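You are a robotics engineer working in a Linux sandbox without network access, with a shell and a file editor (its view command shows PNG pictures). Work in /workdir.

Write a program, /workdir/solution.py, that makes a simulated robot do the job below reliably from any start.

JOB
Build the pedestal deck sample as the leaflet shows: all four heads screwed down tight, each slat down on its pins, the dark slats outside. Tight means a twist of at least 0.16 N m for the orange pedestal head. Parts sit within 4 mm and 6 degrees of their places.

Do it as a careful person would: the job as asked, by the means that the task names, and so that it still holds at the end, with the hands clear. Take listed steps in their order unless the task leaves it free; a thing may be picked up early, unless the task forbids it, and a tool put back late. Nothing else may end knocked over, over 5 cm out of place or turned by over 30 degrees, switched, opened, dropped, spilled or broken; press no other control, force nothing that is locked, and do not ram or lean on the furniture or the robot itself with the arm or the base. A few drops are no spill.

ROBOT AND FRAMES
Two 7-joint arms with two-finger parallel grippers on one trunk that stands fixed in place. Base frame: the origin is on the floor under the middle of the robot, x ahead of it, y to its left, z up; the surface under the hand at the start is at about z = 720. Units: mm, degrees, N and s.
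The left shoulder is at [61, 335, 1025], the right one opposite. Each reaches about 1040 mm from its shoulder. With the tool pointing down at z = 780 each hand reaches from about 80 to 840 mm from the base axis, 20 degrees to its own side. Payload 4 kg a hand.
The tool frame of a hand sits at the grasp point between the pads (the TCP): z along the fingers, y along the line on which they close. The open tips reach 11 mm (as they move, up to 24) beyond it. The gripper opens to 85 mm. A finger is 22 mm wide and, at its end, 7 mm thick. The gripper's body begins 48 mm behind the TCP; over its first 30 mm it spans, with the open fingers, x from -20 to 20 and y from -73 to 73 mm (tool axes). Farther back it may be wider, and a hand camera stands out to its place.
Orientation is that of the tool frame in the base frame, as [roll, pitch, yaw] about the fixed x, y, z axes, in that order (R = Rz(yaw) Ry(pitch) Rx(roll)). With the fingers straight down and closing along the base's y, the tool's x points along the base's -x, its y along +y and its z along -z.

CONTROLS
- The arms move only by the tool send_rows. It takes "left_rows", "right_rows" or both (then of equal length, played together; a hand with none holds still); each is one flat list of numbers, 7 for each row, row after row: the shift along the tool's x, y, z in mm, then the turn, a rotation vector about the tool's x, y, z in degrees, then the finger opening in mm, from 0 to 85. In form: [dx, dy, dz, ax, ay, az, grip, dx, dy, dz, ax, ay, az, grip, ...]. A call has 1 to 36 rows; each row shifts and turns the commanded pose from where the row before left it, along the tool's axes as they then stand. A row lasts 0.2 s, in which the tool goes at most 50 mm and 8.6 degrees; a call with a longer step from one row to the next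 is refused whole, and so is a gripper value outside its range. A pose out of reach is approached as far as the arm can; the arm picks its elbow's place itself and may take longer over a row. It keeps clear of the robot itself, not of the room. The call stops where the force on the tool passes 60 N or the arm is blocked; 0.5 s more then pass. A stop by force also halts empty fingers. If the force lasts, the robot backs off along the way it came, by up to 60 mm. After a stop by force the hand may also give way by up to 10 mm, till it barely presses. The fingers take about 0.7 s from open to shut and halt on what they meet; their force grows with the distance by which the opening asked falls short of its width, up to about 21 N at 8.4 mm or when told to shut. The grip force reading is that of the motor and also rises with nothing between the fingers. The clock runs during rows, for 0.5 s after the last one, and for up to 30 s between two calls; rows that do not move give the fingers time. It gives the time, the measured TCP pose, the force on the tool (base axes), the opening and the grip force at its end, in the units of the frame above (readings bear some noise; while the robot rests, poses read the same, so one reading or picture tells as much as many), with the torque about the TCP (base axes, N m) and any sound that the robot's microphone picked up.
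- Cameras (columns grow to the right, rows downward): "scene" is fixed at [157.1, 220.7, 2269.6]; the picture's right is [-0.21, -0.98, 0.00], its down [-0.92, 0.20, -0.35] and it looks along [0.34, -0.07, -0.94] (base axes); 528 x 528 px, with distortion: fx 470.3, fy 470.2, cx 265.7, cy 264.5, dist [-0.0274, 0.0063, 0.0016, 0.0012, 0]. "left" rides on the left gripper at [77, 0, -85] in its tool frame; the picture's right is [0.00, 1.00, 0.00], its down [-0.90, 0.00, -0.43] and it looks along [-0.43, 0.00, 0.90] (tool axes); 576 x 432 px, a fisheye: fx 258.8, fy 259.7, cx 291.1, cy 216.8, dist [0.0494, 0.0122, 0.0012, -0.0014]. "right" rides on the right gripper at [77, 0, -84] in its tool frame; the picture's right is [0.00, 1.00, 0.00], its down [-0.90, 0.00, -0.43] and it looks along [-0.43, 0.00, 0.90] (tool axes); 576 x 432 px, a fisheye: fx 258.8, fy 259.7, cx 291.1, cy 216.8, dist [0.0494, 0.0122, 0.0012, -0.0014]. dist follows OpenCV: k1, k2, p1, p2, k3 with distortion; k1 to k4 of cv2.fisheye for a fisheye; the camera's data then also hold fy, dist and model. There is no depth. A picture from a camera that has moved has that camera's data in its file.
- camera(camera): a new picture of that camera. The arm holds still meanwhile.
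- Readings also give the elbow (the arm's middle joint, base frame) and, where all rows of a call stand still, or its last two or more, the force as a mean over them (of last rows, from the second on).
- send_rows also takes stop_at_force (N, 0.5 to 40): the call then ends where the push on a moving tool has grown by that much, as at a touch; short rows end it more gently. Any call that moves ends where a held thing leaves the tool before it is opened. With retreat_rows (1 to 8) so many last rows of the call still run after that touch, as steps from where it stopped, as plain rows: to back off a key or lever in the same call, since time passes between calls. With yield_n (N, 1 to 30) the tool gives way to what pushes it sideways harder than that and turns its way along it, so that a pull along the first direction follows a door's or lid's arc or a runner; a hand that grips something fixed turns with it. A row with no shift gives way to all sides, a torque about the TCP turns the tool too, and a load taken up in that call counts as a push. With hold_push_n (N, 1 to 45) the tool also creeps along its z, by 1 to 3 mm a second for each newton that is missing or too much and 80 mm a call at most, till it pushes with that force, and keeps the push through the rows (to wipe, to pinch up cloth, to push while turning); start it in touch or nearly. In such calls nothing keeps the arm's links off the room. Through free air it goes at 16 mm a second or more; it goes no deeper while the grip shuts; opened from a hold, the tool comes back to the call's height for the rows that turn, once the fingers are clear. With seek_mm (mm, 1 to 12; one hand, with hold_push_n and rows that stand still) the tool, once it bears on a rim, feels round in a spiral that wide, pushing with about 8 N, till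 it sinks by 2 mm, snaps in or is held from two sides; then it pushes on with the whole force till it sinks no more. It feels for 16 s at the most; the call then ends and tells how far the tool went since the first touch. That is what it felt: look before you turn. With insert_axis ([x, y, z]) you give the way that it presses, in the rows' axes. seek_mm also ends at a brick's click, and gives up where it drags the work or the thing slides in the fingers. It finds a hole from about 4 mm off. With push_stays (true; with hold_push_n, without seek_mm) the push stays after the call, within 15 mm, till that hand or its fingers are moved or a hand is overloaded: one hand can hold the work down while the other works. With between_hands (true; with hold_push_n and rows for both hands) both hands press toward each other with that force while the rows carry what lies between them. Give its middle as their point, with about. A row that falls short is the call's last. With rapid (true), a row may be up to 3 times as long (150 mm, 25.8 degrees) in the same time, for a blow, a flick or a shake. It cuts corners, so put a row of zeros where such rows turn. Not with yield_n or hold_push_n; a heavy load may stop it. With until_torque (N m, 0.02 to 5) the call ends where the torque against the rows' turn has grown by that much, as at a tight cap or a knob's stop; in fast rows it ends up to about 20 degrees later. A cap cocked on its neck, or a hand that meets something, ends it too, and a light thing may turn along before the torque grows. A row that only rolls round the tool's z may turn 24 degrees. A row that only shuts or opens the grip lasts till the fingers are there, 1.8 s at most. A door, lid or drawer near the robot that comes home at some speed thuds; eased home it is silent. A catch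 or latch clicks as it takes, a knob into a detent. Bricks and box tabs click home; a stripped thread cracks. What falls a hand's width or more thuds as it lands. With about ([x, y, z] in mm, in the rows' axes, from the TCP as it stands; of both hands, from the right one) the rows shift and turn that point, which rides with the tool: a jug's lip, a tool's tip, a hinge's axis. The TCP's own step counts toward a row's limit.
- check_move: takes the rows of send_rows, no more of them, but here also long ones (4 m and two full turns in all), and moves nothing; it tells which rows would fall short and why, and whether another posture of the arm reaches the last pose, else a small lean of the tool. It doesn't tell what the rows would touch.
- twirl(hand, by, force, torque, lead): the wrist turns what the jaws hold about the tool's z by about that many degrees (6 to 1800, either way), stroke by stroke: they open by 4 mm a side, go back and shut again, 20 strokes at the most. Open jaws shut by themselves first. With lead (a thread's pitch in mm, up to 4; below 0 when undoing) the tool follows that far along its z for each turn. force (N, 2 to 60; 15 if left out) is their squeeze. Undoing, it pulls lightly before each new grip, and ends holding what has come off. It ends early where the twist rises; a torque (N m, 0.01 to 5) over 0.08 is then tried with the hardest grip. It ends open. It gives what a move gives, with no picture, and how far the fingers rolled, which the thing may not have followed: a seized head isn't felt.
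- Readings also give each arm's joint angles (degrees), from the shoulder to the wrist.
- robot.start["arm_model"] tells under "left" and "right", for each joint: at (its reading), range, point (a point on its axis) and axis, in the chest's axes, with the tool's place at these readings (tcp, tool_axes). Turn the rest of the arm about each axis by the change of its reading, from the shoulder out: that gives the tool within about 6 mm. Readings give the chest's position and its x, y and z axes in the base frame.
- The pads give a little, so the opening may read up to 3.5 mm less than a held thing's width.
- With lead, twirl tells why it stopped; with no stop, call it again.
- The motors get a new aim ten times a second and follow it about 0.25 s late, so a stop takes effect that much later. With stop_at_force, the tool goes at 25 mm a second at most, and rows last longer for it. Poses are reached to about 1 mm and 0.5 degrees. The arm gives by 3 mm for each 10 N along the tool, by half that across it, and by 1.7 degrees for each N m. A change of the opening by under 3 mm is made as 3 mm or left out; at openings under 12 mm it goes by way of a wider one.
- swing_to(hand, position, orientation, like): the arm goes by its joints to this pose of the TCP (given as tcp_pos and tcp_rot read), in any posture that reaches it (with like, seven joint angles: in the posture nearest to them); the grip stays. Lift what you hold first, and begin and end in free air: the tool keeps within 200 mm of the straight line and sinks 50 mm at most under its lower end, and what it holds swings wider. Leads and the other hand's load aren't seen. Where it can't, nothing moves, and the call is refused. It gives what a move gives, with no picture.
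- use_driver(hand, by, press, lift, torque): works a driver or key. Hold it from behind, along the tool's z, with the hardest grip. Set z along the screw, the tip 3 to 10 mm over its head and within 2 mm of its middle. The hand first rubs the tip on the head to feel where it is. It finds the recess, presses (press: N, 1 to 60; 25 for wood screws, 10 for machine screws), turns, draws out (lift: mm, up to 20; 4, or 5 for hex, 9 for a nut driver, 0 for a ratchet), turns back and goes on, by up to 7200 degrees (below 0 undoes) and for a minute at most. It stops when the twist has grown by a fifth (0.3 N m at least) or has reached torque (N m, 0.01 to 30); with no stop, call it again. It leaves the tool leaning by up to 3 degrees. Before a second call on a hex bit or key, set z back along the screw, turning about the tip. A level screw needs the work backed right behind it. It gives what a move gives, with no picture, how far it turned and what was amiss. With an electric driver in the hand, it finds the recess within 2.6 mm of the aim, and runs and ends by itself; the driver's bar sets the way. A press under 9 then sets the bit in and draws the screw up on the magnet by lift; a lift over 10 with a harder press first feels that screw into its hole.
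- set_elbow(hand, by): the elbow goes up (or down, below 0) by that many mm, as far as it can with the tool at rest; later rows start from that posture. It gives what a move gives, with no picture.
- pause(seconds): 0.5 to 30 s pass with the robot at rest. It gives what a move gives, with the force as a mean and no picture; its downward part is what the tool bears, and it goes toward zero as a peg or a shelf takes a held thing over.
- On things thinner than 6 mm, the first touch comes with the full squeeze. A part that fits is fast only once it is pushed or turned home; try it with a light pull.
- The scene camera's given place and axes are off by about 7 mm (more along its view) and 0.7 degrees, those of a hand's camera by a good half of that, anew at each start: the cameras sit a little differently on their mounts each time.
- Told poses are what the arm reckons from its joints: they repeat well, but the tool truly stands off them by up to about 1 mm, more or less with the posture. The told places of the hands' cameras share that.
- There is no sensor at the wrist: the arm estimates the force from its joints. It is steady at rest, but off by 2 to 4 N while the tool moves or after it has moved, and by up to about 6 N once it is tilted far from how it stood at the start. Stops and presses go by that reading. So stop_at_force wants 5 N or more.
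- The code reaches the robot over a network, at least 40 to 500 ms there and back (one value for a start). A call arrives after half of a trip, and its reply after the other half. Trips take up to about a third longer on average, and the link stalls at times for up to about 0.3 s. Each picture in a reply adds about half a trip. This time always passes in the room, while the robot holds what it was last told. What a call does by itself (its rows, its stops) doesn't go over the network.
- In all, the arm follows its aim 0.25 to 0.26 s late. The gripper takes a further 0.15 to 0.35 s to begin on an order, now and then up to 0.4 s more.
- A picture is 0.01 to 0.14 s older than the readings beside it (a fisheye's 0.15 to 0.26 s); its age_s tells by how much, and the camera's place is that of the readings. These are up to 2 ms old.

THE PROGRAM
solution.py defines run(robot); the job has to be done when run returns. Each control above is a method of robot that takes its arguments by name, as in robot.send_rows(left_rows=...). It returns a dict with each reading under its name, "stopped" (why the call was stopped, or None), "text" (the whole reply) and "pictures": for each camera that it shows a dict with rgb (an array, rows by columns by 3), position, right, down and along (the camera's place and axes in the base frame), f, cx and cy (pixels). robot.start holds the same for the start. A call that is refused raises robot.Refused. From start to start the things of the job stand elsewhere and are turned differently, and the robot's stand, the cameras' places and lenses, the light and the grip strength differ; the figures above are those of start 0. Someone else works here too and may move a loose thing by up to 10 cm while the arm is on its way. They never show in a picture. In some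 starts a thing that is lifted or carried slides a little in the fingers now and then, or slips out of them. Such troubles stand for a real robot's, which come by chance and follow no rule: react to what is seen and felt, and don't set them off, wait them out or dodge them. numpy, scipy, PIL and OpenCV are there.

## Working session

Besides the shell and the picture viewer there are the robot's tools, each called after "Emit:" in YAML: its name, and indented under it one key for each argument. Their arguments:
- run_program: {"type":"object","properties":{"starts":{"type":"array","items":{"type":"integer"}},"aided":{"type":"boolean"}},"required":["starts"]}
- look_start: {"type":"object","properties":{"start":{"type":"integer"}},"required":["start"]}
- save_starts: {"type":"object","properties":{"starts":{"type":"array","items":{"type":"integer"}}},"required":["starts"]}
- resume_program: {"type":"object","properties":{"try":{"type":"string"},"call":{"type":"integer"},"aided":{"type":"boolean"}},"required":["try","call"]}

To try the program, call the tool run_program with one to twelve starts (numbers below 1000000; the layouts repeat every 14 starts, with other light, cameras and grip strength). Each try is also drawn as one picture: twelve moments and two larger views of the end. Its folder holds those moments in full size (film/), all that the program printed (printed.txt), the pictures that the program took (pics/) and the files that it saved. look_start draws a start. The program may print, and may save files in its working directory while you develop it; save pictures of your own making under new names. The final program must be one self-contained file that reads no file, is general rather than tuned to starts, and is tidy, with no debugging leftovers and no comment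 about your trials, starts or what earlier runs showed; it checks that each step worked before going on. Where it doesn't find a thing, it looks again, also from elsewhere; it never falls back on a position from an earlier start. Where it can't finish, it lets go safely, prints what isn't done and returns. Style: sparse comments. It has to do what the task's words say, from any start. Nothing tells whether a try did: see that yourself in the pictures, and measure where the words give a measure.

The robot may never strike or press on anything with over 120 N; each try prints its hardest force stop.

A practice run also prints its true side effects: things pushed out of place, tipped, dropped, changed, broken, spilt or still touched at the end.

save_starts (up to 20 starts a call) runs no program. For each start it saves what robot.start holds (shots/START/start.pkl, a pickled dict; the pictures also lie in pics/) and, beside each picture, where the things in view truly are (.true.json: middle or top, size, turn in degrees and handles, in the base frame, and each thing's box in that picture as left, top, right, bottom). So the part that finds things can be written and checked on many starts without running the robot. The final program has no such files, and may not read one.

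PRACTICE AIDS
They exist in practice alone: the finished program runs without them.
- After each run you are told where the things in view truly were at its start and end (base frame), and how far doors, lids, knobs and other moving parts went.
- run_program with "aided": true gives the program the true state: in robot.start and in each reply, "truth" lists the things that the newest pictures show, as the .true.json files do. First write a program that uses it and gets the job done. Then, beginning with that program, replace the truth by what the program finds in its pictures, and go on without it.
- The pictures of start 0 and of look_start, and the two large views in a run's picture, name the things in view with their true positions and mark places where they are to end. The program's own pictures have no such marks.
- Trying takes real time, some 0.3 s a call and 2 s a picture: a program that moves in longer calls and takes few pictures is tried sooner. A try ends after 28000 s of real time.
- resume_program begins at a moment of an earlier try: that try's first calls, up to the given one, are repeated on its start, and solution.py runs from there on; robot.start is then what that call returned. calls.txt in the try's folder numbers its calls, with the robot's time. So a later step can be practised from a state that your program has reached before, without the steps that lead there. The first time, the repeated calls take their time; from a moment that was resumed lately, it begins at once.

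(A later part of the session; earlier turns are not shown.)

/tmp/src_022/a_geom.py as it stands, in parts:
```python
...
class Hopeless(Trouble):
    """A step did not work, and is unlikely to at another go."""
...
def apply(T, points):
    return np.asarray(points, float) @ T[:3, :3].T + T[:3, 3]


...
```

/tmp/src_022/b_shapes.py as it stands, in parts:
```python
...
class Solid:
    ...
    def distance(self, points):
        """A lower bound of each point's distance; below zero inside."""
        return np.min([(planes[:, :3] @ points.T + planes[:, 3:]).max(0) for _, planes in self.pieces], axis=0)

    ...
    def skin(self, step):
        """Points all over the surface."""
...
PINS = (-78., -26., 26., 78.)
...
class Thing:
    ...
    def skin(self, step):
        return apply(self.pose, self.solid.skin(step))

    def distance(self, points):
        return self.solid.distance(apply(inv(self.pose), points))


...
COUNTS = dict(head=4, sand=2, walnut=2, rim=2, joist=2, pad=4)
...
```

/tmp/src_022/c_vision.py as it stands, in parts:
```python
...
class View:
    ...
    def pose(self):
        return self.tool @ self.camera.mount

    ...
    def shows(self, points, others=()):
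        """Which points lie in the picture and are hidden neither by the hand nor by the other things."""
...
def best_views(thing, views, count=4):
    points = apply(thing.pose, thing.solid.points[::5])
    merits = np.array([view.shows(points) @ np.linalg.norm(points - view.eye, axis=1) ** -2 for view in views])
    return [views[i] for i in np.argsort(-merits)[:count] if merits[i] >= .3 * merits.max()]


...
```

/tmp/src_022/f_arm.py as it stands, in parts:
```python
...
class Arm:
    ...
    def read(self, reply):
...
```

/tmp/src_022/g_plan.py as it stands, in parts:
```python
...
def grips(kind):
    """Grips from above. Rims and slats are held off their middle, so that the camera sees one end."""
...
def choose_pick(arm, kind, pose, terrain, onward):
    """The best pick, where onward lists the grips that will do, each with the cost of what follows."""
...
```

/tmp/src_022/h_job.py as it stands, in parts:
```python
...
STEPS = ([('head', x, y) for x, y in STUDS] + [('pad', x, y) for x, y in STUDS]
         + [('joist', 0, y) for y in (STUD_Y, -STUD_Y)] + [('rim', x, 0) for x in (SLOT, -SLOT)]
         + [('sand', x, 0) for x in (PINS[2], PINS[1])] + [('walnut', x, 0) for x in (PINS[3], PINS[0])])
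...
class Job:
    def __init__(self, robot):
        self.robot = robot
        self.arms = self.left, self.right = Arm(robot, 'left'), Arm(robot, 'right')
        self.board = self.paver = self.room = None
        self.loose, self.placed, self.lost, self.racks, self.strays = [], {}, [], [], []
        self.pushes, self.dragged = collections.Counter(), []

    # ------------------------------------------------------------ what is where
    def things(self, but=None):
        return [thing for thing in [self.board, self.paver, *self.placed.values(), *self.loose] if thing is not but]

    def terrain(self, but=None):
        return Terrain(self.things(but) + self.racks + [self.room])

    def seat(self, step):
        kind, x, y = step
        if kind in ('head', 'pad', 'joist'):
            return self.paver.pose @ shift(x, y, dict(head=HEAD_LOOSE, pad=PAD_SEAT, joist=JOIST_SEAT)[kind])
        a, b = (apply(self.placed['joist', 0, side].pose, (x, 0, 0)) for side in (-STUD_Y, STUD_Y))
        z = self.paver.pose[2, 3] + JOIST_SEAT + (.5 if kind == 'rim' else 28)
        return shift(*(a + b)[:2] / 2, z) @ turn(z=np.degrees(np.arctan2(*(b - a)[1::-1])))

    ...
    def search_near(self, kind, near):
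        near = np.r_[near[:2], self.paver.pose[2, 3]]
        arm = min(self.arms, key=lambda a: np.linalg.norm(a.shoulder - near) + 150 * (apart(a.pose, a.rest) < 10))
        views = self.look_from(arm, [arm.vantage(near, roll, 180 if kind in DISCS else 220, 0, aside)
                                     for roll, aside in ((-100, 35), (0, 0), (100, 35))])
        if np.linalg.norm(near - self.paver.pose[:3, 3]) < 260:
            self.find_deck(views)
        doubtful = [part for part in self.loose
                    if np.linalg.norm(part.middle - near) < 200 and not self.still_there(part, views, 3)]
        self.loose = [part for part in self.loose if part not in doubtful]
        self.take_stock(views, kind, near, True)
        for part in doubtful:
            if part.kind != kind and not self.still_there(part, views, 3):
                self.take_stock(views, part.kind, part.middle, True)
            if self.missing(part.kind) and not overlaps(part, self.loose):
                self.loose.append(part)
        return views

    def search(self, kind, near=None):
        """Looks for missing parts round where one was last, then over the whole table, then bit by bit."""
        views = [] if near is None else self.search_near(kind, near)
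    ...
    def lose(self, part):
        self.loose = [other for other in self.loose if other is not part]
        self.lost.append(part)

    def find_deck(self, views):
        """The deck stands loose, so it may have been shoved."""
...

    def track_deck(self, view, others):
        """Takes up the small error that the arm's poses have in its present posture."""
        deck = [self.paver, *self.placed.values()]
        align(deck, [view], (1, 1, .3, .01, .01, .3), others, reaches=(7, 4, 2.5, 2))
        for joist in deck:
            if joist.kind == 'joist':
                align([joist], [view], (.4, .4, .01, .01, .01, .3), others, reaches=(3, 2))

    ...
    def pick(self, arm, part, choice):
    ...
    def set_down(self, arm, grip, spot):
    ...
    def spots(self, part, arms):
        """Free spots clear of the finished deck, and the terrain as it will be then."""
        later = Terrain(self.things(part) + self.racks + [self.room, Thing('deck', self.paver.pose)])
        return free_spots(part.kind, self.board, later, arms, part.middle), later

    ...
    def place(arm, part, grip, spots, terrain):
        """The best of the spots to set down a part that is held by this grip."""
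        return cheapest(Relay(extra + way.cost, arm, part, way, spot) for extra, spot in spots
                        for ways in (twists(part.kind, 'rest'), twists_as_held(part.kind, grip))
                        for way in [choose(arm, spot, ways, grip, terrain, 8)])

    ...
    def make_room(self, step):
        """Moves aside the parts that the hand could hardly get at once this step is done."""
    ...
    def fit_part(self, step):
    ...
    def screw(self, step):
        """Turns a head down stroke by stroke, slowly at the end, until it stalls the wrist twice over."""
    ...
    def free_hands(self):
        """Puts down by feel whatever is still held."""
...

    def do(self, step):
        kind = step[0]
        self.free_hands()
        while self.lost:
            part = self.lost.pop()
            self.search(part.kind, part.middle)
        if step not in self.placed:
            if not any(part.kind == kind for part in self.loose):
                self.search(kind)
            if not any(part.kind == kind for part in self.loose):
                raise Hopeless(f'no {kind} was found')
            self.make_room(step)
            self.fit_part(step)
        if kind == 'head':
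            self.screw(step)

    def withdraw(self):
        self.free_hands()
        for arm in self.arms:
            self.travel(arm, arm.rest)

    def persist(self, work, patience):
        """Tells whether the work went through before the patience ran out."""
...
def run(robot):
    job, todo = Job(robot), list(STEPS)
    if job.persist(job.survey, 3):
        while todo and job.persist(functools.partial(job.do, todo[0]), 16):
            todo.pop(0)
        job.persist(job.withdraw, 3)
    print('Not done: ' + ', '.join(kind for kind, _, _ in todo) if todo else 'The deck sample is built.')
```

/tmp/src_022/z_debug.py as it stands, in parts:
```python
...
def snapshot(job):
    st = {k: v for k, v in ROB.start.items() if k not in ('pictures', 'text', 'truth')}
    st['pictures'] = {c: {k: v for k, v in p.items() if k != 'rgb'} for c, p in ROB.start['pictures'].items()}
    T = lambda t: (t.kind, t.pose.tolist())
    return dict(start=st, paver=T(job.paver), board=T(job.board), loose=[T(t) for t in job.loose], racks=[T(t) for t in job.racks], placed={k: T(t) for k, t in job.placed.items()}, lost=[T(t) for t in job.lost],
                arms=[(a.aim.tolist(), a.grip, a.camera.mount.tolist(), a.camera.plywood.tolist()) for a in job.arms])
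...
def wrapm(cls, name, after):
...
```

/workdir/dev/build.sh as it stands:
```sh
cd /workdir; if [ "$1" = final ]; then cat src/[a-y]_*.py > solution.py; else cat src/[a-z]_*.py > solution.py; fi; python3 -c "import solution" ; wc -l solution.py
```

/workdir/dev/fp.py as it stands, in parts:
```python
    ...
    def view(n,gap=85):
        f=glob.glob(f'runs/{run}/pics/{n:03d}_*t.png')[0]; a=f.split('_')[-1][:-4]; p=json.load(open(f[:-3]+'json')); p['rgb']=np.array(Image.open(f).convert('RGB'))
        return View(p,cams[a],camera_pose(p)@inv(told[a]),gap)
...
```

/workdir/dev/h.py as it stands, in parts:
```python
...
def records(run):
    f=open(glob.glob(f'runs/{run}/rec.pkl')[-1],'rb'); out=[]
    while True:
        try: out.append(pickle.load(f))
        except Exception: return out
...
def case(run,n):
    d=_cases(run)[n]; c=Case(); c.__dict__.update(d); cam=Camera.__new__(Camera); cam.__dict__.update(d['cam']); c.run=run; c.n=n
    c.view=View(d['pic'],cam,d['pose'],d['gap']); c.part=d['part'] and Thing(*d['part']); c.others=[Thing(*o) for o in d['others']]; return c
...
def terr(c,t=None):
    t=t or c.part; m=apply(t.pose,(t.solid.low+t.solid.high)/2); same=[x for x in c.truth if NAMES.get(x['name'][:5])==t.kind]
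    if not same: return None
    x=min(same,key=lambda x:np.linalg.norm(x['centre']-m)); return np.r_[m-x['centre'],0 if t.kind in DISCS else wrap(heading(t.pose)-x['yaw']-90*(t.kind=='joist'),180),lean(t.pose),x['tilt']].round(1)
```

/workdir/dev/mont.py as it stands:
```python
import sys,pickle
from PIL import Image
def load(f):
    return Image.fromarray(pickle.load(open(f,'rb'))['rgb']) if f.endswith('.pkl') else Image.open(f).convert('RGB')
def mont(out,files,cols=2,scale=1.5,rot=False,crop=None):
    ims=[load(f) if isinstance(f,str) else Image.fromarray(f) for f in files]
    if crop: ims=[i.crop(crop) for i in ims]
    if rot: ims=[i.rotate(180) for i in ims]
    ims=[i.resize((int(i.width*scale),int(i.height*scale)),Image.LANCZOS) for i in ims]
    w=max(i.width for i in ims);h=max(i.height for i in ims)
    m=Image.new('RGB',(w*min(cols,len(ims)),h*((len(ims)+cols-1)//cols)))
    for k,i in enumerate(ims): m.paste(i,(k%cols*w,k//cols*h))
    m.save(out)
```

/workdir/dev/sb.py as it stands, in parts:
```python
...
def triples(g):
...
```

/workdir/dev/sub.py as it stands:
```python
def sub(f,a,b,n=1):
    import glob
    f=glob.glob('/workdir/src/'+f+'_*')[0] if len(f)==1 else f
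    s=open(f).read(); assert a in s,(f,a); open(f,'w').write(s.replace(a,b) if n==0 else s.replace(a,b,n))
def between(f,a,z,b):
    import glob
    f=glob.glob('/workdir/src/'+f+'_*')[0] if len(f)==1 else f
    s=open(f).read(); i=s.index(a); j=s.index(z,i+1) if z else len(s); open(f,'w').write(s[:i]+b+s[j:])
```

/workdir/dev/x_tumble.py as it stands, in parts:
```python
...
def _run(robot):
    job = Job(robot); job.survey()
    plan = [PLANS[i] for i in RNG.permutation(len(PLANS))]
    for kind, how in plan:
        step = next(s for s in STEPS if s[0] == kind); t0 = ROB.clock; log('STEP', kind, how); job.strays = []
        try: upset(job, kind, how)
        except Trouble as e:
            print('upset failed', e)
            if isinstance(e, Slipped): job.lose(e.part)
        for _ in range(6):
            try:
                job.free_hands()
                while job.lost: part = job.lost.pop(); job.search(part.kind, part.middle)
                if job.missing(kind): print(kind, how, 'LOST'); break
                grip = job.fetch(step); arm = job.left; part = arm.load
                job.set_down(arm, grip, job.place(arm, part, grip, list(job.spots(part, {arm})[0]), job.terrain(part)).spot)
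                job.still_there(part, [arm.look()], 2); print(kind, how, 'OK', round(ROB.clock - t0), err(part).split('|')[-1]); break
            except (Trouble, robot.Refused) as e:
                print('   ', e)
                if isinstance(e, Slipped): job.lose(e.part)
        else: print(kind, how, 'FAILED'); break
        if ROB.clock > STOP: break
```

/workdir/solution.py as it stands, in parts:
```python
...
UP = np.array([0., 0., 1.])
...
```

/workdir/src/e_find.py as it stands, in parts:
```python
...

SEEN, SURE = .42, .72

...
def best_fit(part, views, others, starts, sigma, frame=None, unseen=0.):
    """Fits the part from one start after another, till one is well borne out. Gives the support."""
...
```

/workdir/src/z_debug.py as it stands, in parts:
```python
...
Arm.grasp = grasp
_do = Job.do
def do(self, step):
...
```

```bash
cd /workdir; for r in runs/021_start*; do echo "$r $(grep -c INJECTED $r/dbg.txt) $(tail -2 $r/printed.txt | tr '\n' ' ' | cut -c1-150)"; done; cat dev/h.py; grep -n "^def \|^class \|    def " src/c_vision.py; sed -n '/^def edge_hits/,/^def best_views/p' src/c_vision.py
```

```text
runs/021_start70 10 The deck sample is built. END clock 1774.7 cpu 168 
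runs/021_start71 12 The deck sample is built. END clock 2216.6 cpu 472 
runs/021_start72 10 The deck sample is built. END clock 1723.1 cpu 207 
runs/021_start73 6 Not done: rim, rim, sand, sand, walnut, walnut END clock 2193.7 cpu 514 
runs/021_start74 10 The deck sample is built. END clock 1761.3 cpu 176 
runs/021_start75 12 The deck sample is built. END clock 2086.8 cpu 274 
runs/021_start76 12 The deck sample is built. END clock 1663.2 cpu 193 
runs/021_start77 10 The deck sample is built. END clock 1759.9 cpu 155 
runs/021_start79 10 The deck sample is built. END clock 1630.5 cpu 150 
runs/021_start80 8 Not done: rim, sand, sand, walnut, walnut END clock 1941.2 cpu 557 
runs/021_start82 4 Not done: joist, rim, rim, sand, sand, walnut, walnut END clock 1264.9 cpu 205 
runs/021_start83 12 The deck sample is built. END clock 2402.0 cpu 375 
import sys,pickle,json,glob,time
sys.path.insert(0,'dev')
for f in sorted(glob.glob('src/[a-y]_*.py')): exec(compile(open(f).read(),f,'exec'))
from mont import mont
np.set_printoptions(precision=2,suppress=True,linewidth=200)
NAMES={'black':'pad','orang':'head','alumi':'joist','ivory':'rim','sand ':'sand','walnu':'walnut','pedes':'paver'}
def truth(s):
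    seen={}
    for c in ('scene','left','right'):
        for t in json.load(open(f'shots/{s%14}/pics/000_{c}.true.json'))['things']: seen[tuple(t['centre'])]=t
    out=[]
    for t in seen.values():
        k=NAMES[t['name'][:5]]
        if k=='paver': continue
        th=Thing(k,shift(*t['centre'])@turn(z=t['yaw']+90*(k=='joist'))@shift(z=-t['size'][2]/2)); th.tilt=t['tilt']; out.append(th)
    return out
def old(n,run):
    c=pickle.load(open(f'runs/{run}/{n}.pkl','rb')); c['tool']=np.eye(4); c['tool'][:3,:3]=c['R']; c['tool'][:3,3]=c['p']; return c
def draw(view,things,sc=2,others=(),mask=False):
    im=np.clip((view.image+1.5*view.image.mean(2,keepdims=True))/2.5,0,255).astype(np.uint8)
    if mask: im[view.free==0,2]=120
    im=cv2.resize(im,None,fx=sc,fy=sc,interpolation=cv2.INTER_CUBIC)
    for t in things:
        o=Outline(t,view,others,2.5)
        for p,m,s in zip(o.pixels(o.points),o.misses(),o.strength): cv2.circle(im,tuple(np.round((p+.5)*sc-.5).astype(int).tolist()),1 if sc>1.5 else 0,(0,255,0) if abs(m)<1.3 and s>6 else (0,120,255),-1)
    return im
def records(run):
    f=open(glob.glob(f'runs/{run}/rec.pkl')[-1],'rb'); out=[]
    while True:
        try: out.append(pickle.load(f))
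        except Exception: return out
def P(o,a):
    T=shift(*o[a+'_tcp_pos']); T[:3,:3]=Rotation.from_euler('xyz',o[a+'_tcp_rot'],degrees=True).as_matrix(); return T
def all_views(run):
    rec=records(run); last=rec[0][2]; cams={a:Camera(last['pictures'][a],P(last,a)) for a in ('left','right')}; V={'left':[],'right':[]}
    for i,(n,k,o) in enumerate(rec):
        if 'left_tcp_pos' in o: last=o
        if n=='camera' and k['camera'] in cams:
            a=k['camera']; v=View(o['pictures'][a],cams[a],P(last,a),last[a+'_finger_gap']); v.n=i; v.truth=o.get('truth'); v.gap=last[a+'_finger_gap']; V[a].append(v)
    return V['left'],V['right']
def survey_views(s,run=None):
    if s<14 and not run:
        Q=[[old(side+str(i),'006_start%d'%s) for i in range(6)] for side in 'LR']; cams=[Camera(p[0],p[0]['tool']) for p in Q]
        L,Rv=[[View(p,c,p['tool'],85) for p in ps] for ps,c in zip(Q,cams)]
    else: L,Rv=all_views(run or '009_start%d'%s)
    paver=Thing('paver',shift(688+50*(s%14==1),183,731))
    calibrate(L[:4],[paver],[(9,9,9,.01,.01,2)]); calibrate(Rv[:6],[paver],[(.1,.1,.1,.01,.01,.02)]); learn_plywood(paver,L[:6]); learn_plywood(paver,Rv[:6])
    return paver,L,Rv
ALL=(0,1,4,12,13,15,17,19,20,23,24,25,26)

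class Case: pass
@functools.lru_cache(None)
def _cases(run): return pickle.load(open(glob.glob(f'runs/{run}/cases.pkl')[-1],'rb'))
def case(run,n):
    d=_cases(run)[n]; c=Case(); c.__dict__.update(d); cam=Camera.__new__(Camera); cam.__dict__.update(d['cam']); c.run=run; c.n=n
    c.view=View(d['pic'],cam,d['pose'],d['gap']); c.part=d['part'] and Thing(*d['part']); c.others=[Thing(*o) for o in d['others']]; return c
def cases(runs,who=None,kind=None):
    for p in sorted(glob.glob(f'runs/{runs}/cases.pkl')):
        run=p.split('/')[1]
        for n,d in _cases(run).items():
            if (not who or d['who'] in who) and (not kind or d['part'] and d['part'][0] in kind): yield case(run,n)
def terr(c,t=None):
    t=t or c.part; m=apply(t.pose,(t.solid.low+t.solid.high)/2); same=[x for x in c.truth if NAMES.get(x['name'][:5])==t.kind]
    if not same: return None
    x=min(same,key=lambda x:np.linalg.norm(x['centre']-m)); return np.r_[m-x['centre'],0 if t.kind in DISCS else wrap(heading(t.pose)-x['yaw']-90*(t.kind=='joist'),180),lean(t.pose),x['tilt']].round(1)
17:def tint_odds():
27:def camera_pose(picture):
34:class Camera:
37:    def __init__(self, picture, tool):
44:    def pixels(self, points):
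50:def sample(image, pixels):
57:class View:
58:    def __init__(self, picture, camera, tool, gap):
72:    def pose(self):
76:    def eye(self):
79:    def pixels(self, points):
82:    def tint(self, points):
85:    def darkness(self, points):
88:    def without(self, points, radius):
96:    def looks_like(self, kind, points):
101:    def shows(self, points, others=()):
111:class Outline:
114:    def __init__(self, thing, view, others, reach):
138:    def pixels(self, points):
141:    def misses(self):
145:def fit(pairs, move, sigma, others=(), reaches=(10, 6, 4, 2.5, 2)):
149:    def misses(at):
165:def align(things, views, sigma, others=(), frame=None, **options):
170:    def move(x):
177:def edge_hits(thing, views, others):
184:def edge_support(thing, views, others=(), unseen=0.):
190:def colour_support(thing, views, others=()):
197:def support(thing, views, others=(), unseen=0.):
204:def best_views(thing, views, count=4):
210:def calibrate(views, things, sigmas):
217:    def move(x):
228:def learn_plywood(paver, views):
229:    def tints(x, y, z, step):
def edge_hits(thing, views, others):
    """How well each edge point in sight is confirmed, and how much it tells of each of the thing's axes."""
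    outlines = [Outline(thing, view, others, 2.5) for view in views]
    hits = np.concatenate([np.clip((o.strength - 2) / 8, 0, 1) * np.exp(-(o.misses() / 1.4) ** 4) for o in outlines])
    return hits, np.vstack([o.across for o in outlines]) ** 2


def edge_support(thing, views, others=(), unseen=0.):
    """The share of the thing's edges that the views confirm, for each of its two level directions."""
    hits, weights = edge_hits(thing, views, others)
    return np.delete((hits @ weights + [unseen, 0, 0]) / (weights.sum(0) + 1), np.abs(thing.pose[2, :3]).argmax())


def colour_support(thing, views, others=()):
    points, others = apply(thing.pose, thing.solid.filling(4.)), [other for other in others if other is not thing]
    points = points[points[:, 2] >= np.percentile(points[:, 2], 80) - .5]
    odds = np.concatenate([view.looks_like(thing.kind, points[view.shows(points, others)]) for view in views])
    return odds.sum() / (len(odds) + 2)


def support(thing, views, others=(), unseen=0.):
    """From 0 to 1: how well the views bear out the thing's pose. Ends that are out of sight count as unseen."""
    mirrors = thing.kind == 'joist'
    colour = 1. if mirrors else min(1., 2 * colour_support(thing, views, others))
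    return colour * edge_support(thing, views, others, unseen).min()


def best_views(thing, views, count=4):
```

```bash
cd /workdir; export OMP_NUM_THREADS=1 OPENBLAS_NUM_THREADS=1; nproc; cat > dev/kb.py <<'E'
# bench: are placed parts confirmed by the search views?
src=open('dev/sb.py').read().split("if __name__")[0]; exec(src)
for run,ns in triples(sys.argv[1]):
    cs=[case(run,n) for n in ns]; others=cs[-1].others
    near=np.mean([c.pose[:3,3] for c in cs],0); near[2]=731
    job=Job.__new__(Job); job.board,job.paver=others[:2]; job.loose=others[2:]; job.placed={}; job.strays=[]
    if np.linalg.norm(near-job.paver.pose[:3,3])>260: continue
    for st in STEPS:
        if job.loose and job.loose[0].kind==st[0] and np.linalg.norm(apply(inv(job.paver.pose),job.loose[0].pose[:3,3])[:2]-st[1:])<6 and job.loose[0].pose[2,3]>745: job.placed[st]=job.loose.pop(0)
        else: break
    V=[c.view for c in cs]; job.find_deck(V)
    tr={}
    for c in cs:
        for t in c.truth: tr[tuple(t['centre'])]=t
    cs[-1].truth=list(tr.values())
    for st,p in job.placed.items():
        if st[0]=='head' or (st[0]=='pad' and ('joist',0,st[2]) in job.placed) or (st[0]=='joist' and ('sand',PINS[2],0) in job.placed): continue
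        q=copy.copy(p); oth=job.things(p)
        vis=max(v.shows(q.skin(8.),oth).mean() for v in V)
        m=best_fit(q,best_views(q,V),oth,[p.pose],(1.5,1,.3,.2,.2,.5),unseen=1)
        e=terr(cs[-1],p)
        bad=e is not None and (np.abs(e[:3]).max()>3.5 or abs(e[3])>2 or e[5]>5)
        print(run,ns[0],st[0],st[1],st[2],'vis %.2f merit %.2f'%(vis,m),'BAD' if bad else 'ok' if e is not None else 'none',e if bad else '',flush=True)
E
ls runs/*/cases.pkl | cut -d/ -f2 | grep -E '^0(15|16|17|21)' | timeout 560 xargs -P 6 -n 1 python3 dev/kb.py > /tmp/kb.txt 2>/tmp/kb.err; tail -3 /tmp/kb.err; wc -l /tmp/kb.txt; grep -c BAD /tmp/kb.txt
```

```text
1
130 /tmp/kb.txt
4
```

```bash
cd /workdir; cut -d' ' -f1 /tmp/kb.txt | sort -u | tr '\n' ' '; echo; grep BAD /tmp/kb.txt; echo; grep -v BAD /tmp/kb.txt | sort -k9 -n | head -25; ls runs/*/cases.pkl | wc -l
```

```text
017_start45 017_start48 021_start71 021_start73 021_start80 021_start82 
021_start73 547 joist 0 85.0 vis 0.99 merit 0.18 BAD [-0.6 68.9 53.2 -8.9  0.9 90. ]
021_start73 580 joist 0 85.0 vis 0.99 merit 0.16 BAD [ -0.4  69.   53.2 -23.1   0.9  90. ]
021_start73 627 joist 0 85.0 vis 0.99 merit 0.11 BAD [ -1.3  68.5  53.4 -24.    0.9  90. ]
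021_start73 638 joist 0 85.0 vis 1.00 merit 0.13 BAD [ -0.8  68.1  53.3 -22.1   0.9  90. ]

021_start80 659 rim 114.0 0 vis 0.83 merit 0.59 ok 
021_start80 560 rim 114.0 0 vis 0.78 merit 0.61 ok 
021_start80 670 rim 114.0 0 vis 0.79 merit 0.63 ok 
021_start80 615 rim 114.0 0 vis 0.76 merit 0.64 ok 
021_start71 382 pad -52.0 85.0 vis 0.36 merit 0.65 ok 
021_start71 406 pad -52.0 85.0 vis 0.74 merit 0.65 ok 
021_start80 637 rim 114.0 0 vis 0.83 merit 0.66 ok 
021_start73 547 joist 0 -85.0 vis 0.99 merit 0.68 ok 
021_start71 516 pad 52.0 -85.0 vis 0.95 merit 0.69 ok 
021_start71 466 pad -52.0 85.0 vis 0.84 merit 0.70 ok 
021_start80 528 rim 114.0 0 vis 0.85 merit 0.70 ok 
017_start48 359 pad -52.0 85.0 vis 0.40 merit 0.71 ok 
021_start71 394 pad -52.0 85.0 vis 0.59 merit 0.71 ok 
021_start80 486 joist 0 -85.0 vis 0.90 merit 0.71 ok 
021_start71 478 pad -52.0 85.0 vis 0.84 merit 0.72 ok 
017_start48 359 pad 52.0 85.0 vis 0.92 merit 0.73 ok 
021_start71 418 pad -52.0 85.0 vis 0.63 merit 0.74 ok 
021_start71 430 pad -52.0 85.0 vis 0.49 merit 0.74 ok 
021_start71 454 pad -52.0 85.0 vis 0.82 merit 0.74 ok 
021_start71 490 pad -52.0 85.0 vis 0.85 merit 0.74 ok 
017_start45 374 pad -52.0 -85.0 vis 0.97 merit 0.75 ok 
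021_start71 370 pad 52.0 85.0 vis 0.94 merit 0.75 ok 
021_start71 418 pad 52.0 -85.0 vis 0.95 merit 0.75 ok 
021_start71 478 pad 52.0 -85.0 vis 0.95 merit 0.75 ok 
021_start73 492 joist 0 85.0 vis 0.99 merit 0.75 ok 
53
```

```bash
cd /workdir; export OMP_NUM_THREADS=1 OPENBLAS_NUM_THREADS=1; awk '{print $1,$3}' /tmp/kb.txt | sort | uniq -c; python3 - <<'E'
exec(open('dev/h.py').read())
for s in (70,71,72,74,75,76,77,79,83):
    rec=records(f'021_start{s}')
    tr=[o['truth'] for n,k,o in rec if n=='camera' and o.get('truth')][-1]
    print(s,[(t['name'][:3],*map(int,t['centre']),t['tilt']) for t in tr if t['name'][:3] in('san','wal','ivo')])
E
```

```text
      2 017_start45 joist
      4 017_start45 pad
      4 017_start48 pad
      2 021_start71 joist
     52 021_start71 pad
      2 021_start71 rim
      2 021_start71 sand
      1 021_start71 walnut
     10 021_start73 joist
     32 021_start80 joist
     16 021_start80 rim
      1 021_start82 joist
      2 021_start82 pad
70 [('ivo', 803, 182, 818, 0), ('ivo', 576, 181, 818, 0), ('wal', 768, 183, 832, 0), ('san', 716, 182, 832, 0), ('san', 663, 182, 832, 0), ('wal', 609, 182, 832, 0)]
71 [('ivo', 852, 183, 818, 0), ('ivo', 625, 182, 818, 0), ('wal', 817, 183, 832, 0), ('san', 713, 181, 832, 0), ('san', 764, 182, 832, 0), ('wal', 660, 181, 832, 0)]
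72 [('ivo', 803, 183, 818, 0), ('ivo', 575, 183, 818, 0), ('wal', 768, 184, 832, 0), ('san', 664, 183, 832, 0), ('san', 715, 183, 832, 0), ('wal', 609, 183, 832, 0)]
74 [('ivo', 802, 184, 818, 0), ('ivo', 575, 181, 818, 0), ('wal', 767, 184, 832, 0), ('san', 714, 184, 832, 0), ('san', 662, 182, 832, 0), ('wal', 609, 181, 832, 0)]
75 [('ivo', 802, 183, 818, 0), ('ivo', 574, 183, 818, 0), ('wal', 608, 183, 832, 0), ('san', 714, 184, 832, 0), ('san', 661, 184, 832, 0), ('wal', 767, 184, 832, 0)]
76 [('ivo', 802, 183, 818, 0), ('ivo', 574, 181, 818, 0), ('wal', 609, 182, 832, 0), ('san', 714, 183, 832, 0), ('san', 662, 183, 832, 0), ('wal', 767, 182, 832, 0)]
77 [('ivo', 801, 182, 818, 0), ('ivo', 574, 183, 818, 0), ('wal', 767, 183, 832, 0), ('san', 714, 184, 832, 0), ('san', 662, 183, 832, 0), ('wal', 608, 183, 832, 0)]
79 [('ivo', 574, 183, 818, 0), ('ivo', 802, 182, 818, 0), ('wal', 766, 183, 832, 0), ('san', 714, 183, 832, 0), ('san', 662, 183, 832, 0), ('wal', 608, 183, 832, 0)]
83 [('ivo', 802, 184, 818, 0), ('ivo', 574, 183, 818, 0), ('wal', 608, 183, 832, 0), ('san', 662, 184, 832, 0), ('san', 715, 184, 832, 0), ('wal', 767, 183, 832, 0)]
```

```bash
cd /workdir; export OMP_NUM_THREADS=1 OPENBLAS_NUM_THREADS=1; cat dev/sub.py; python3 - <<'E'
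exec(open('dev/sub.py').read())
sub('h',"""        self.loose, self.placed, self.lost, self.racks, self.strays = [], {}, [], [], []
        self.pushes, self.dragged = collections.Counter(), []
""","""        self.loose, self.placed, self.lost, self.racks, self.strays = [], {}, [], [], []
        self.todo, self.pushes, self.dragged = list(STEPS), collections.Counter(), []
""")
sub('h',"""        if np.linalg.norm(near - self.paver.pose[:3, 3]) < 260:
            self.find_deck(views)
""","""        if by_deck := np.linalg.norm(near - self.paver.pose[:3, 3]) < 260:
            self.find_deck(views)
""")
sub('h',"""                self.loose.append(part)
        return views
""","""                self.loose.append(part)
        if by_deck and not any(map(self.missing, COUNTS)):
            self.check_deck(views)
        return views
""")
sub('h',"""    def track_deck(self""","""    def check_deck(self, views):
        \"\"\"Takes a step back if its part, open to view, has been knocked off its seat.\"\"\"
        for step, part in reversed(self.placed.items()):
            skin, others = part.skin(4.), self.things(part)
            covered = any(other.pose[2, 3] > part.pose[2, 3] and other.distance(skin).min() < 1.5
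                          for other in self.placed.values())
            if part.kind == 'head' or covered or max(view.shows(skin, others).mean() for view in views) < .4:
                continue
            if best_fit(copy.copy(part), views, others, [part.pose], (1.5, 1, .3, .2, .2, .5), unseen=1) < GONE:
                self.todo = [other for other in STEPS if other in self.todo or other == step]
                return self.lose(self.placed.pop(step))

    def track_deck(self""")
between('h',"    def do(self, step):","    def withdraw(self):","""    def lacks_part(self, step):
        return step not in self.placed and not any(part.kind == step[0] for part in self.loose)

    def advance(self):
        \"\"\"Does the first step that is still open.\"\"\"
        self.free_hands()
        while self.lost:
            part = self.lost.pop()
            self.search(part.kind, part.middle)
        if self.lacks_part(self.todo[0]):
            self.search(self.todo[0][0])
        step = self.todo[0]
        if self.lacks_part(step):
            raise Hopeless(f'no {step[0]} was found')
        if step not in self.placed:
            self.make_room(step)
            self.fit_part(step)
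        if step[0] == 'head':
            self.screw(step)
        self.todo.remove(step)

""")
sub('h',"""    job, todo = Job(robot), list(STEPS)
    if job.persist(job.survey, 3):
        while todo and job.persist(functools.partial(job.do, todo[0]), 16):
            todo.pop(0)
        job.persist(job.withdraw, 3)
    print('Not done: ' + ', '.join(kind for kind, _, _ in todo) if todo else 'The deck sample is built.')""",
"""    job = Job(robot)
    if job.persist(job.survey, 3):
        for _ in range(2 * len(STEPS)):
            if not job.todo or not job.persist(job.advance, 16):
                break
        job.persist(job.withdraw, 3)
    print('Not done: ' + ', '.join(kind for kind, _, _ in job.todo) if job.todo else 'The deck sample is built.')""")
sub('e',"SEEN, SURE = .42, .72","GONE, SEEN, SURE = .3, .42, .72")
E
sed -n '/def lacks_part/,/def persist/p' src/h_job.py; grep -n functools src/*.py | head
(for s in 70 72 74 76 77 79; do python3 dev/rp.py 021_start$s; done > /tmp/rp.txt 2>&1 &) 
```

```text
def sub(f,a,b,n=1):
    import glob
    f=glob.glob('/workdir/src/'+f+'_*')[0] if len(f)==1 else f
    s=open(f).read(); assert a in s,(f,a); open(f,'w').write(s.replace(a,b) if n==0 else s.replace(a,b,n))
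def between(f,a,z,b):
    import glob
    f=glob.glob('/workdir/src/'+f+'_*')[0] if len(f)==1 else f
    s=open(f).read(); i=s.index(a); j=s.index(z,i+1) if z else len(s); open(f,'w').write(s[:i]+b+s[j:])
    def lacks_part(self, step):
        return step not in self.placed and not any(part.kind == step[0] for part in self.loose)

    def advance(self):
        """Does the first step that is still open."""
        self.free_hands()
        while self.lost:
            part = self.lost.pop()
            self.search(part.kind, part.middle)
        if self.lacks_part(self.todo[0]):
            self.search(self.todo[0][0])
        step = self.todo[0]
        if self.lacks_part(step):
            raise Hopeless(f'no {step[0]} was found')
        if step not in self.placed:
            self.make_room(step)
            self.fit_part(step)
        if step[0] == 'head':
            self.screw(step)
        self.todo.remove(step)

    def withdraw(self):
        self.free_hands()
        for arm in self.arms:
            self.travel(arm, arm.rest)

    def persist(self, work, patience):
src/a_geom.py:4:import functools
src/b_shapes.py:82:    @functools.lru_cache(None)
src/b_shapes.py:87:    @functools.lru_cache(None)
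src/b_shapes.py:159:@functools.lru_cache(None)
src/c_vision.py:16:@functools.lru_cache(None)
src/g_plan.py:22:@functools.lru_cache(None)
src/g_plan.py:37:@functools.lru_cache(None)
src/g_plan.py:74:@functools.lru_cache(None)
src/g_plan.py:88:@functools.lru_cache(None)
```

```bash
cd /workdir; export OMP_NUM_THREADS=1 OPENBLAS_NUM_THREADS=1; python3 - <<'E'
exec(open('dev/sub.py').read())
between('z',"_do = Job.do",None,"""_do = Job.advance
KNOCK = []
def do(self):
    global LEFT, COUNT, LASTSTEP
    step = self.todo[0]
    if step != LASTSTEP:
        LEFT = INJECT.get(step[0], 0) * (step not in BEGUN); COUNT = None; LASTSTEP = step; BEGUN.append(step)
        log('STEP', step); pickle.dump(dict(snapshot(self), step=step, call=ROB.n), open('snap%02d.pkl' % ALLSTEPS.index(step), 'wb'))
    _do(self)
    if ALLSTEPS.index(step) in KNOCK and step in self.placed:
        KNOCK.remove(ALLSTEPS.index(step)); LEFT = 0
        part = self.placed.pop(step); ghost = copy.copy(part); self.loose.append(part)
        grip = choose_pick(self.left, part.kind, part.pose, self.terrain(part), [(0, g) for g in grips(part.kind)]); wo = Job.way_out
        Job.way_out = lambda *a: np.zeros(3)
        try: g = self.pick(self.left, part, grip)
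        finally: Job.way_out = wo
        self.set_down(self.left, g, self.place(self.left, part, g, self.spots(part, {self.left})[0], self.terrain(part)).spot)
        self.loose.remove(part); self.placed[step] = ghost; log('KNOCKED', step); self.search_near(part.kind, self.paver.middle); print('knock', step, 'noticed', step not in self.placed)
Job.advance = do; ALLSTEPS = list(STEPS); LASTSTEP = None; BEGUN = []
wrapm(Job, 'check_deck', lambda j, r, *a: 'todo %s' % (j.todo[:1],))
""")
sub('dev/kb.py',"""        if st[0]=='head' or (st[0]=='pad' and ('joist',0,st[2]) in job.placed) or (st[0]=='joist' and ('sand',PINS[2],0) in job.placed): continue
""","""        if st[0]=='head' or any(o.pose[2,3]>p.pose[2,3] and o.distance(p.skin(4.)).min()<1.5 for o in job.placed.values()): continue
""")
sub('dev/kb.py',"best_fit(q,best_views(q,V),oth","best_fit(q,V,oth")
sub('dev/kb.py',"print(run,ns[0],st[0]","print(run,str(ns[0])+'/%d'%len(job.placed),st[0]")
E
sleep 570; cat /tmp/rp.txt
```

```text
021_start70 152
021_start72 165
021_start74 155
```

```bash
for i in $(seq 57); do pgrep -f dev/rp.py >/dev/null || break; sleep 10; done; cat /tmp/rp.txt
```

```text
021_start70 152
021_start72 165
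021_start74 155
021_start76 162
021_start77 175
021_start79 153
```

```bash
cd /workdir; export OMP_NUM_THREADS=1 OPENBLAS_NUM_THREADS=1; for s in 70 72 74 76 77 79 71 73; do timeout 200 python3 dev/kb.py 021_start$s; done > /tmp/kb2.txt 2>/tmp/kb.err; tail -3 /tmp/kb.err; awk '{split($2,a,"/"); print a[2],$3}' /tmp/kb2.txt | sort -n | uniq -c | awk '{printf "%s:%s x%s; ",$2,$3,$1}'; echo; grep BAD /tmp/kb2.txt; grep -v BAD /tmp/kb2.txt | sort -k9 -n | head -12; grep -E "sand|walnut" /tmp/kb2.txt | sort -k9 -n | head -5
```

```text
5:pad x1; 8:pad x56; 9:joist x1; 9:pad x2; 10:joist x20; 10:pad x5; 11:rim x4; 12:rim x10; 13:rim x2; 13:sand x1; 15:rim x4; 15:sand x4; 15:walnut x2; 
021_start73 547/10 joist 0 85.0 vis 0.99 merit 0.18 BAD [-0.6 68.9 53.2 -8.9  0.9 90. ]
021_start73 580/10 joist 0 85.0 vis 0.99 merit 0.16 BAD [ -0.4  69.   53.2 -23.1   0.9  90. ]
021_start73 627/10 joist 0 85.0 vis 0.99 merit 0.11 BAD [ -1.3  68.5  53.4 -24.    0.9  90. ]
021_start73 638/10 joist 0 85.0 vis 1.00 merit 0.13 BAD [ -0.8  68.1  53.3 -22.1   0.9  90. ]
021_start73 627/10 pad -52.0 -85.0 vis 0.31 merit 0.13 ok 
021_start73 638/10 pad -52.0 -85.0 vis 0.31 merit 0.20 ok 
021_start73 580/10 pad -52.0 -85.0 vis 0.18 merit 0.34 ok 
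021_start73 492/10 pad -52.0 -85.0 vis 0.29 merit 0.35 ok 
021_start73 547/10 pad -52.0 -85.0 vis 0.26 merit 0.44 ok 
021_start76 424/8 pad 52.0 85.0 vis 0.92 merit 0.62 ok 
021_start71 406/8 pad -52.0 85.0 vis 0.74 merit 0.63 ok 
021_start71 382/8 pad -52.0 85.0 vis 0.36 merit 0.65 ok 
021_start71 466/8 pad -52.0 85.0 vis 0.84 merit 0.66 ok 
021_start74 452/10 joist 0 85.0 vis 0.99 merit 0.66 ok 
021_start71 516/8 pad 52.0 85.0 vis 0.92 merit 0.67 ok 
021_start73 547/10 joist 0 -85.0 vis 0.99 merit 0.68 ok 
021_start71 825/15 sand -26.0 0 vis 0.99 merit 0.81 ok 
021_start71 825/15 walnut 78.0 0 vis 0.75 merit 0.84 ok 
021_start76 663/15 sand -26.0 0 vis 0.97 merit 0.84 ok 
021_start76 663/15 walnut 78.0 0 vis 0.85 merit 0.85 ok 
021_start71 825/15 sand 26.0 0 vis 0.99 merit 0.86 ok 
```

```bash
cd /workdir; export OMP_NUM_THREADS=1 OPENBLAS_NUM_THREADS=1; python3 - <<'E'
exec(open('dev/sub.py').read())
sub('h',"other.distance(skin).min() < 1.5\n","other.distance(skin + 6 * UP).min() < 0\n")
sub('dev/kb.py',"o.distance(p.skin(4.)).min()<1.5","o.distance(p.skin(4.)+6*UP).min()<0")
E
for s in 76 71 73 80; do timeout 200 python3 dev/kb.py 021_start$s; done > /tmp/kb2.txt 2>/tmp/kb.err; tail -3 /tmp/kb.err; awk '{split($2,a,"/"); print a[2],$3}' /tmp/kb2.txt | sort -n | uniq -c | awk '{printf "%s:%s x%s; ",$2,$3,$1}'; echo
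sh dev/build.sh; cat >> solution.py <<'E'
KNOCK[:] = [5, 9, 10, 12]; LIMIT = 3500
E
```

```text
8:pad x56; 9:joist x1; 9:pad x2; 10:joist x12; 11:rim x17; 15:rim x4; 15:sand x4; 15:walnut x2; 
2061 solution.py
```

Emit:
run_program:
  starts: [70,73]
  aided: true

```text
start 70: the program ran to its end; ended at 1356 s after 548 calls; force stops 0; side effects: none; picture: runs/025_start70/film.png
truly, at the start (base frame, mm): black joist pad middle [590.0, -146.0, 735.0], turned -101.0 degrees; black joist pad middle [684.0, -367.0, 735.0], turned 20.0 degrees; black joist pad middle [684.0, -242.0, 735.0], turned 112.0 degrees; black joist pad middle [546.0, -389.0, 735.0], turned 103.0 degrees; aluminum joist middle [673.0, -2.0, 750.0], turned -90.0 degrees; ivory rim board middle [668.0, 688.0, 754.0], turned 0.0 degrees; aluminum joist middle [673.0, -70.0, 750.0], turned -90.0 degrees; ivory rim board middle [668.0, 733.0, 754.0], turned 0.0 degrees; walnut deck slat middle [673.0, 378.0, 741.0], turned 0.0 degrees; sand deck slat middle [673.0, 458.0, 741.0], turned 0.0 degrees; sand deck slat middle [673.0, 618.0, 741.0], turned 0.0 degrees; walnut deck slat middle [673.0, 538.0, 741.0], turned 0.0 degrees; orange pedestal head middle [840.0, -226.0, 753.0], turned -180.0 degrees; orange pedestal head middle [591.0, -238.0, 757.0], turned -159.0 degrees; orange pedestal head middle [793.0, -148.0, 757.0], turned 145.0 degrees; orange pedestal head middle [770.0, -363.0, 757.0], turned -47.0 degrees
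truly, at the end (base frame, mm): black joist pad middle [740.0, 267.0, 790.0], turned -102.0 degrees; black joist pad middle [636.0, 267.0, 790.0], turned 17.0 degrees; black joist pad middle [740.0, 97.0, 790.0], turned 109.0 degrees; black joist pad middle [636.0, 97.0, 790.0], turned 105.0 degrees; aluminum joist middle [689.0, 268.0, 813.0], turned -91.0 degrees; ivory rim board middle [802.0, 181.0, 818.0], turned -91.0 degrees; aluminum joist middle [687.0, 98.0, 813.0], turned -90.0 degrees; ivory rim board middle [668.0, 733.0, 754.0], turned 0.0 degrees; walnut deck slat middle [673.0, 378.0, 741.0], turned 0.0 degrees; sand deck slat middle [673.0, 458.0, 741.0], turned 0.0 degrees; sand deck slat middle [673.0, 618.0, 741.0], turned 0.0 degrees; walnut deck slat middle [673.0, 538.0, 741.0], turned 0.0 degrees; orange pedestal head middle [636.0, 98.0, 782.0], turned -163.0 degrees; orange pedestal head middle [740.0, 268.0, 782.0], turned -154.0 degrees; orange pedestal head middle [636.0, 268.0, 782.0], turned 143.0 degrees; orange pedestal head middle [740.0, 98.0, 782.0], turned -46.0 degrees
truly, parts that move: vice screw bar turns from 0 (shut) to 200 (open) degrees: -0 at the start, -0 to -0 on the way, -0 at the end
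knock ('pad', 52.0, -85.0) noticed True
Trouble: the fingers did not get round a pad.
knock ('joist', 0, -85.0) noticed True
not job.todo or not job.persist(job.advance, 16):
                           ~~~~~~~~~~~^^^^^^^^^^^^^^^^^
  File "solution.py", line 1915, in persist
    work()
    ~~~~^^
  File "solution.py", line 2056, in do
    try: g = self.pick(self.left, part, grip)
             ~~~~~~~~~^^^^^^^^^^^^^^^^^^^^^^^
  File "solution.py", line 2015, in f
    try: r = old(self, *a, **k)
             ~~~^^^^^^^^^^^^^^^
  File "solution.py", line 1493, in pick
    grip, planned = choice.grip, part.pose @ choice.twist
                                 ~~~~~~~~~~^~~~~~~~~~~~~~
ValueError: matmul: Input operand 1 does not have enough dimensions (has 0, gufunc core with signature (n?,k),(k,m?)->(n?,m?) requires 1)

END clock 1355.7 cpu 72

start 73: the program ran to its end; ended at 1360 s after 487 calls; force stops 0; side effects: none; picture: runs/025_start73/film.png
truly, at the start (base frame, mm): black joist pad middle [738.0, -323.0, 735.0], turned -162.0 degrees; black joist pad middle [641.0, -379.0, 735.0], turned 25.0 degrees; black joist pad middle [805.0, -160.0, 735.0], turned 149.0 degrees; black joist pad middle [816.0, -274.0, 735.0], turned -9.0 degrees; aluminum joist middle [637.0, -6.0, 750.0], turned 98.0 degrees; ivory rim board middle [668.0, 688.0, 754.0], turned 0.0 degrees; aluminum joist middle [673.0, -70.0, 750.0], turned -90.0 degrees; ivory rim board middle [668.0, 733.0, 754.0], turned 0.0 degrees; walnut deck slat middle [673.0, 378.0, 741.0], turned 0.0 degrees; sand deck slat middle [673.0, 458.0, 741.0], turned 0.0 degrees; sand deck slat middle [673.0, 618.0, 741.0], turned 0.0 degrees; walnut deck slat middle [673.0, 538.0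, 741.0], turned 0.0 degrees; orange pedestal head middle [575.0, -133.0, 757.0], turned -113.0 degrees; orange pedestal head middle [589.0, -235.0, 757.0], turned -127.0 degrees; orange pedestal head middle [550.0, -355.0, 757.0], turned -60.0 degrees; orange pedestal head middle [685.0, -239.0, 757.0], turned 129.0 degrees
truly, at the end (base frame, mm): black joist pad middle [742.0, 97.0, 790.0], turned -164.0 degrees; black joist pad middle [741.0, 267.0, 790.0], turned 28.0 degrees; black joist pad middle [637.0, 97.0, 790.0], turned 155.0 degrees; black joist pad middle [638.0, 267.0, 790.0], turned -11.0 degrees; aluminum joist middle [690.0, 267.0, 813.0], turned 90.0 degrees; ivory rim board middle [805.0, 183.0, 818.0], turned -90.0 degrees; aluminum joist middle [691.0, 97.0, 813.0], turned -90.0 degrees; ivory rim board middle [669.0, 733.0, 754.0], turned 0.0 degrees; walnut deck slat middle [674.0, 378.0, 741.0], turned 0.0 degrees; sand deck slat middle [674.0, 458.0, 741.0], turned 0.0 degrees; sand deck slat middle [674.0, 618.0, 741.0], turned 0.0 degrees; walnut deck slat middle [674.0, 538.0, 741.0], turned 0.0 degrees; orange pedestal head middle [741.0, 267.0, 782.0], turned -111.0 degrees; orange pedestal head middle [742.0, 97.0, 782.0], turned -124.0 degrees; orange pedestal head middle [637.0, 267.0, 782.0], turned -59.0 degrees; orange pedestal head middle [638.0, 97.0, 782.0], turned 130.0 degrees
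knock ('pad', 52.0, -85.0) noticed True
knock ('joist', 0, -85.0) noticed True
Trouble: a joist is not where it was.
not job.todo or not job.persist(job.advance, 16):
                           ~~~~~~~~~~~^^^^^^^^^^^^^^^^^
  File "solution.py", line 1915, in persist
    work()
    ~~~~^^
  File "solution.py", line 2056, in do
    try: g = self.pick(self.left, part, grip)
             ~~~~~~~~~^^^^^^^^^^^^^^^^^^^^^^^
  File "solution.py", line 2015, in f
    try: r = old(self, *a, **k)
             ~~~^^^^^^^^^^^^^^^
  File "solution.py", line 1493, in pick
    grip, planned = choice.grip, part.pose @ choice.twist
                                 ~~~~~~~~~~^~~~~~~~~~~~~~
ValueError: matmul: Input operand 1 does not have enough dimensions (has 0, gufunc core with signature (n?,k),(k,m?)->(n?,m?) requires 1)

END clock 1358.8 cpu 61
```

```bash
cd /workdir; export OMP_NUM_THREADS=1 OPENBLAS_NUM_THREADS=1; sh dev/build.sh final; cp solution.py /tmp/solution_026.py; rm -rf /tmp/src_026; cp -r src /tmp/src_026; diff /tmp/solution_022.py solution.py; awk 'length>120' solution.py | wc -l; grep -nE "open\(|pickle|truth|dbg" solution.py; python3 -m pyflakes solution.py 2>&1 | head -5
```

```text
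1932 solution.py
610c610
< SEEN, SURE = .42, .72
---
> GONE, SEEN, SURE = .3, .42, .72
813c813
<         return not sunk, (hits - .4) @ weights.sum(1)
---
>         return not sunk, (hits - .4) @ (weights.sum(1) if part.kind in DISCS else weights[:, 0])
1291c1291
<         self.pushes, self.dragged = collections.Counter(), []
---
>         self.todo, self.pushes, self.dragged = list(STEPS), collections.Counter(), []
1381c1381
<         if np.linalg.norm(near - self.paver.pose[:3, 3]) < 260:
---
>         if by_deck := np.linalg.norm(near - self.paver.pose[:3, 3]) < 260:
1391a1392,1393
>         if by_deck and not any(map(self.missing, COUNTS)):
>             self.check_deck(views)
1421a1424,1435
>     def check_deck(self, views):
>         """Takes a step back if its part, open to view, has been knocked off its seat."""
>         for step, part in reversed(self.placed.items()):
>             skin, others = part.skin(4.), self.things(part)
>             covered = any(other.pose[2, 3] > part.pose[2, 3] and other.distance(skin + 6 * UP).min() < 0
>                           for other in self.placed.values())
>             if part.kind == 'head' or covered or max(view.shows(skin, others).mean() for view in views) < .4:
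>                 continue
>             if best_fit(copy.copy(part), views, others, [part.pose], (1.5, 1, .3, .2, .2, .5), unseen=1) < GONE:
>                 self.todo = [other for other in STEPS if other in self.todo or other == step]
>                 return self.lose(self.placed.pop(step))
> 
1871,1872c1885,1889
<     def do(self, step):
<         kind = step[0]
---
>     def lacks_part(self, step):
>         return step not in self.placed and not any(part.kind == step[0] for part in self.loose)
> 
>     def advance(self):
>         """Does the first step that is still open."""
1876a1894,1898
>         if self.lacks_part(self.todo[0]):
>             self.search(self.todo[0][0])
>         step = self.todo[0]
>         if self.lacks_part(step):
>             raise Hopeless(f'no {step[0]} was found')
1878,1881d1899
<             if not any(part.kind == kind for part in self.loose):
<                 self.search(kind)
<             if not any(part.kind == kind for part in self.loose):
<                 raise Hopeless(f'no {kind} was found')
1884c1902
<         if kind == 'head':
---
>         if step[0] == 'head':
1885a1904
>         self.todo.remove(step)
1907c1926
<     job, todo = Job(robot), list(STEPS)
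---
>     job = Job(robot)
1909,1910c1928,1930
<         while todo and job.persist(functools.partial(job.do, todo[0]), 16):
<             todo.pop(0)
---
>         for _ in range(2 * len(STEPS)):
>             if not job.todo or not job.persist(job.advance, 16):
>                 break
1912c1932
<     print('Not done: ' + ', '.join(kind for kind, _, _ in todo) if todo else 'The deck sample is built.')
---
>     print('Not done: ' + ', '.join(kind for kind, _, _ in job.todo) if job.todo else 'The deck sample is built.')
0
python3.13: No module named pyflakes
```

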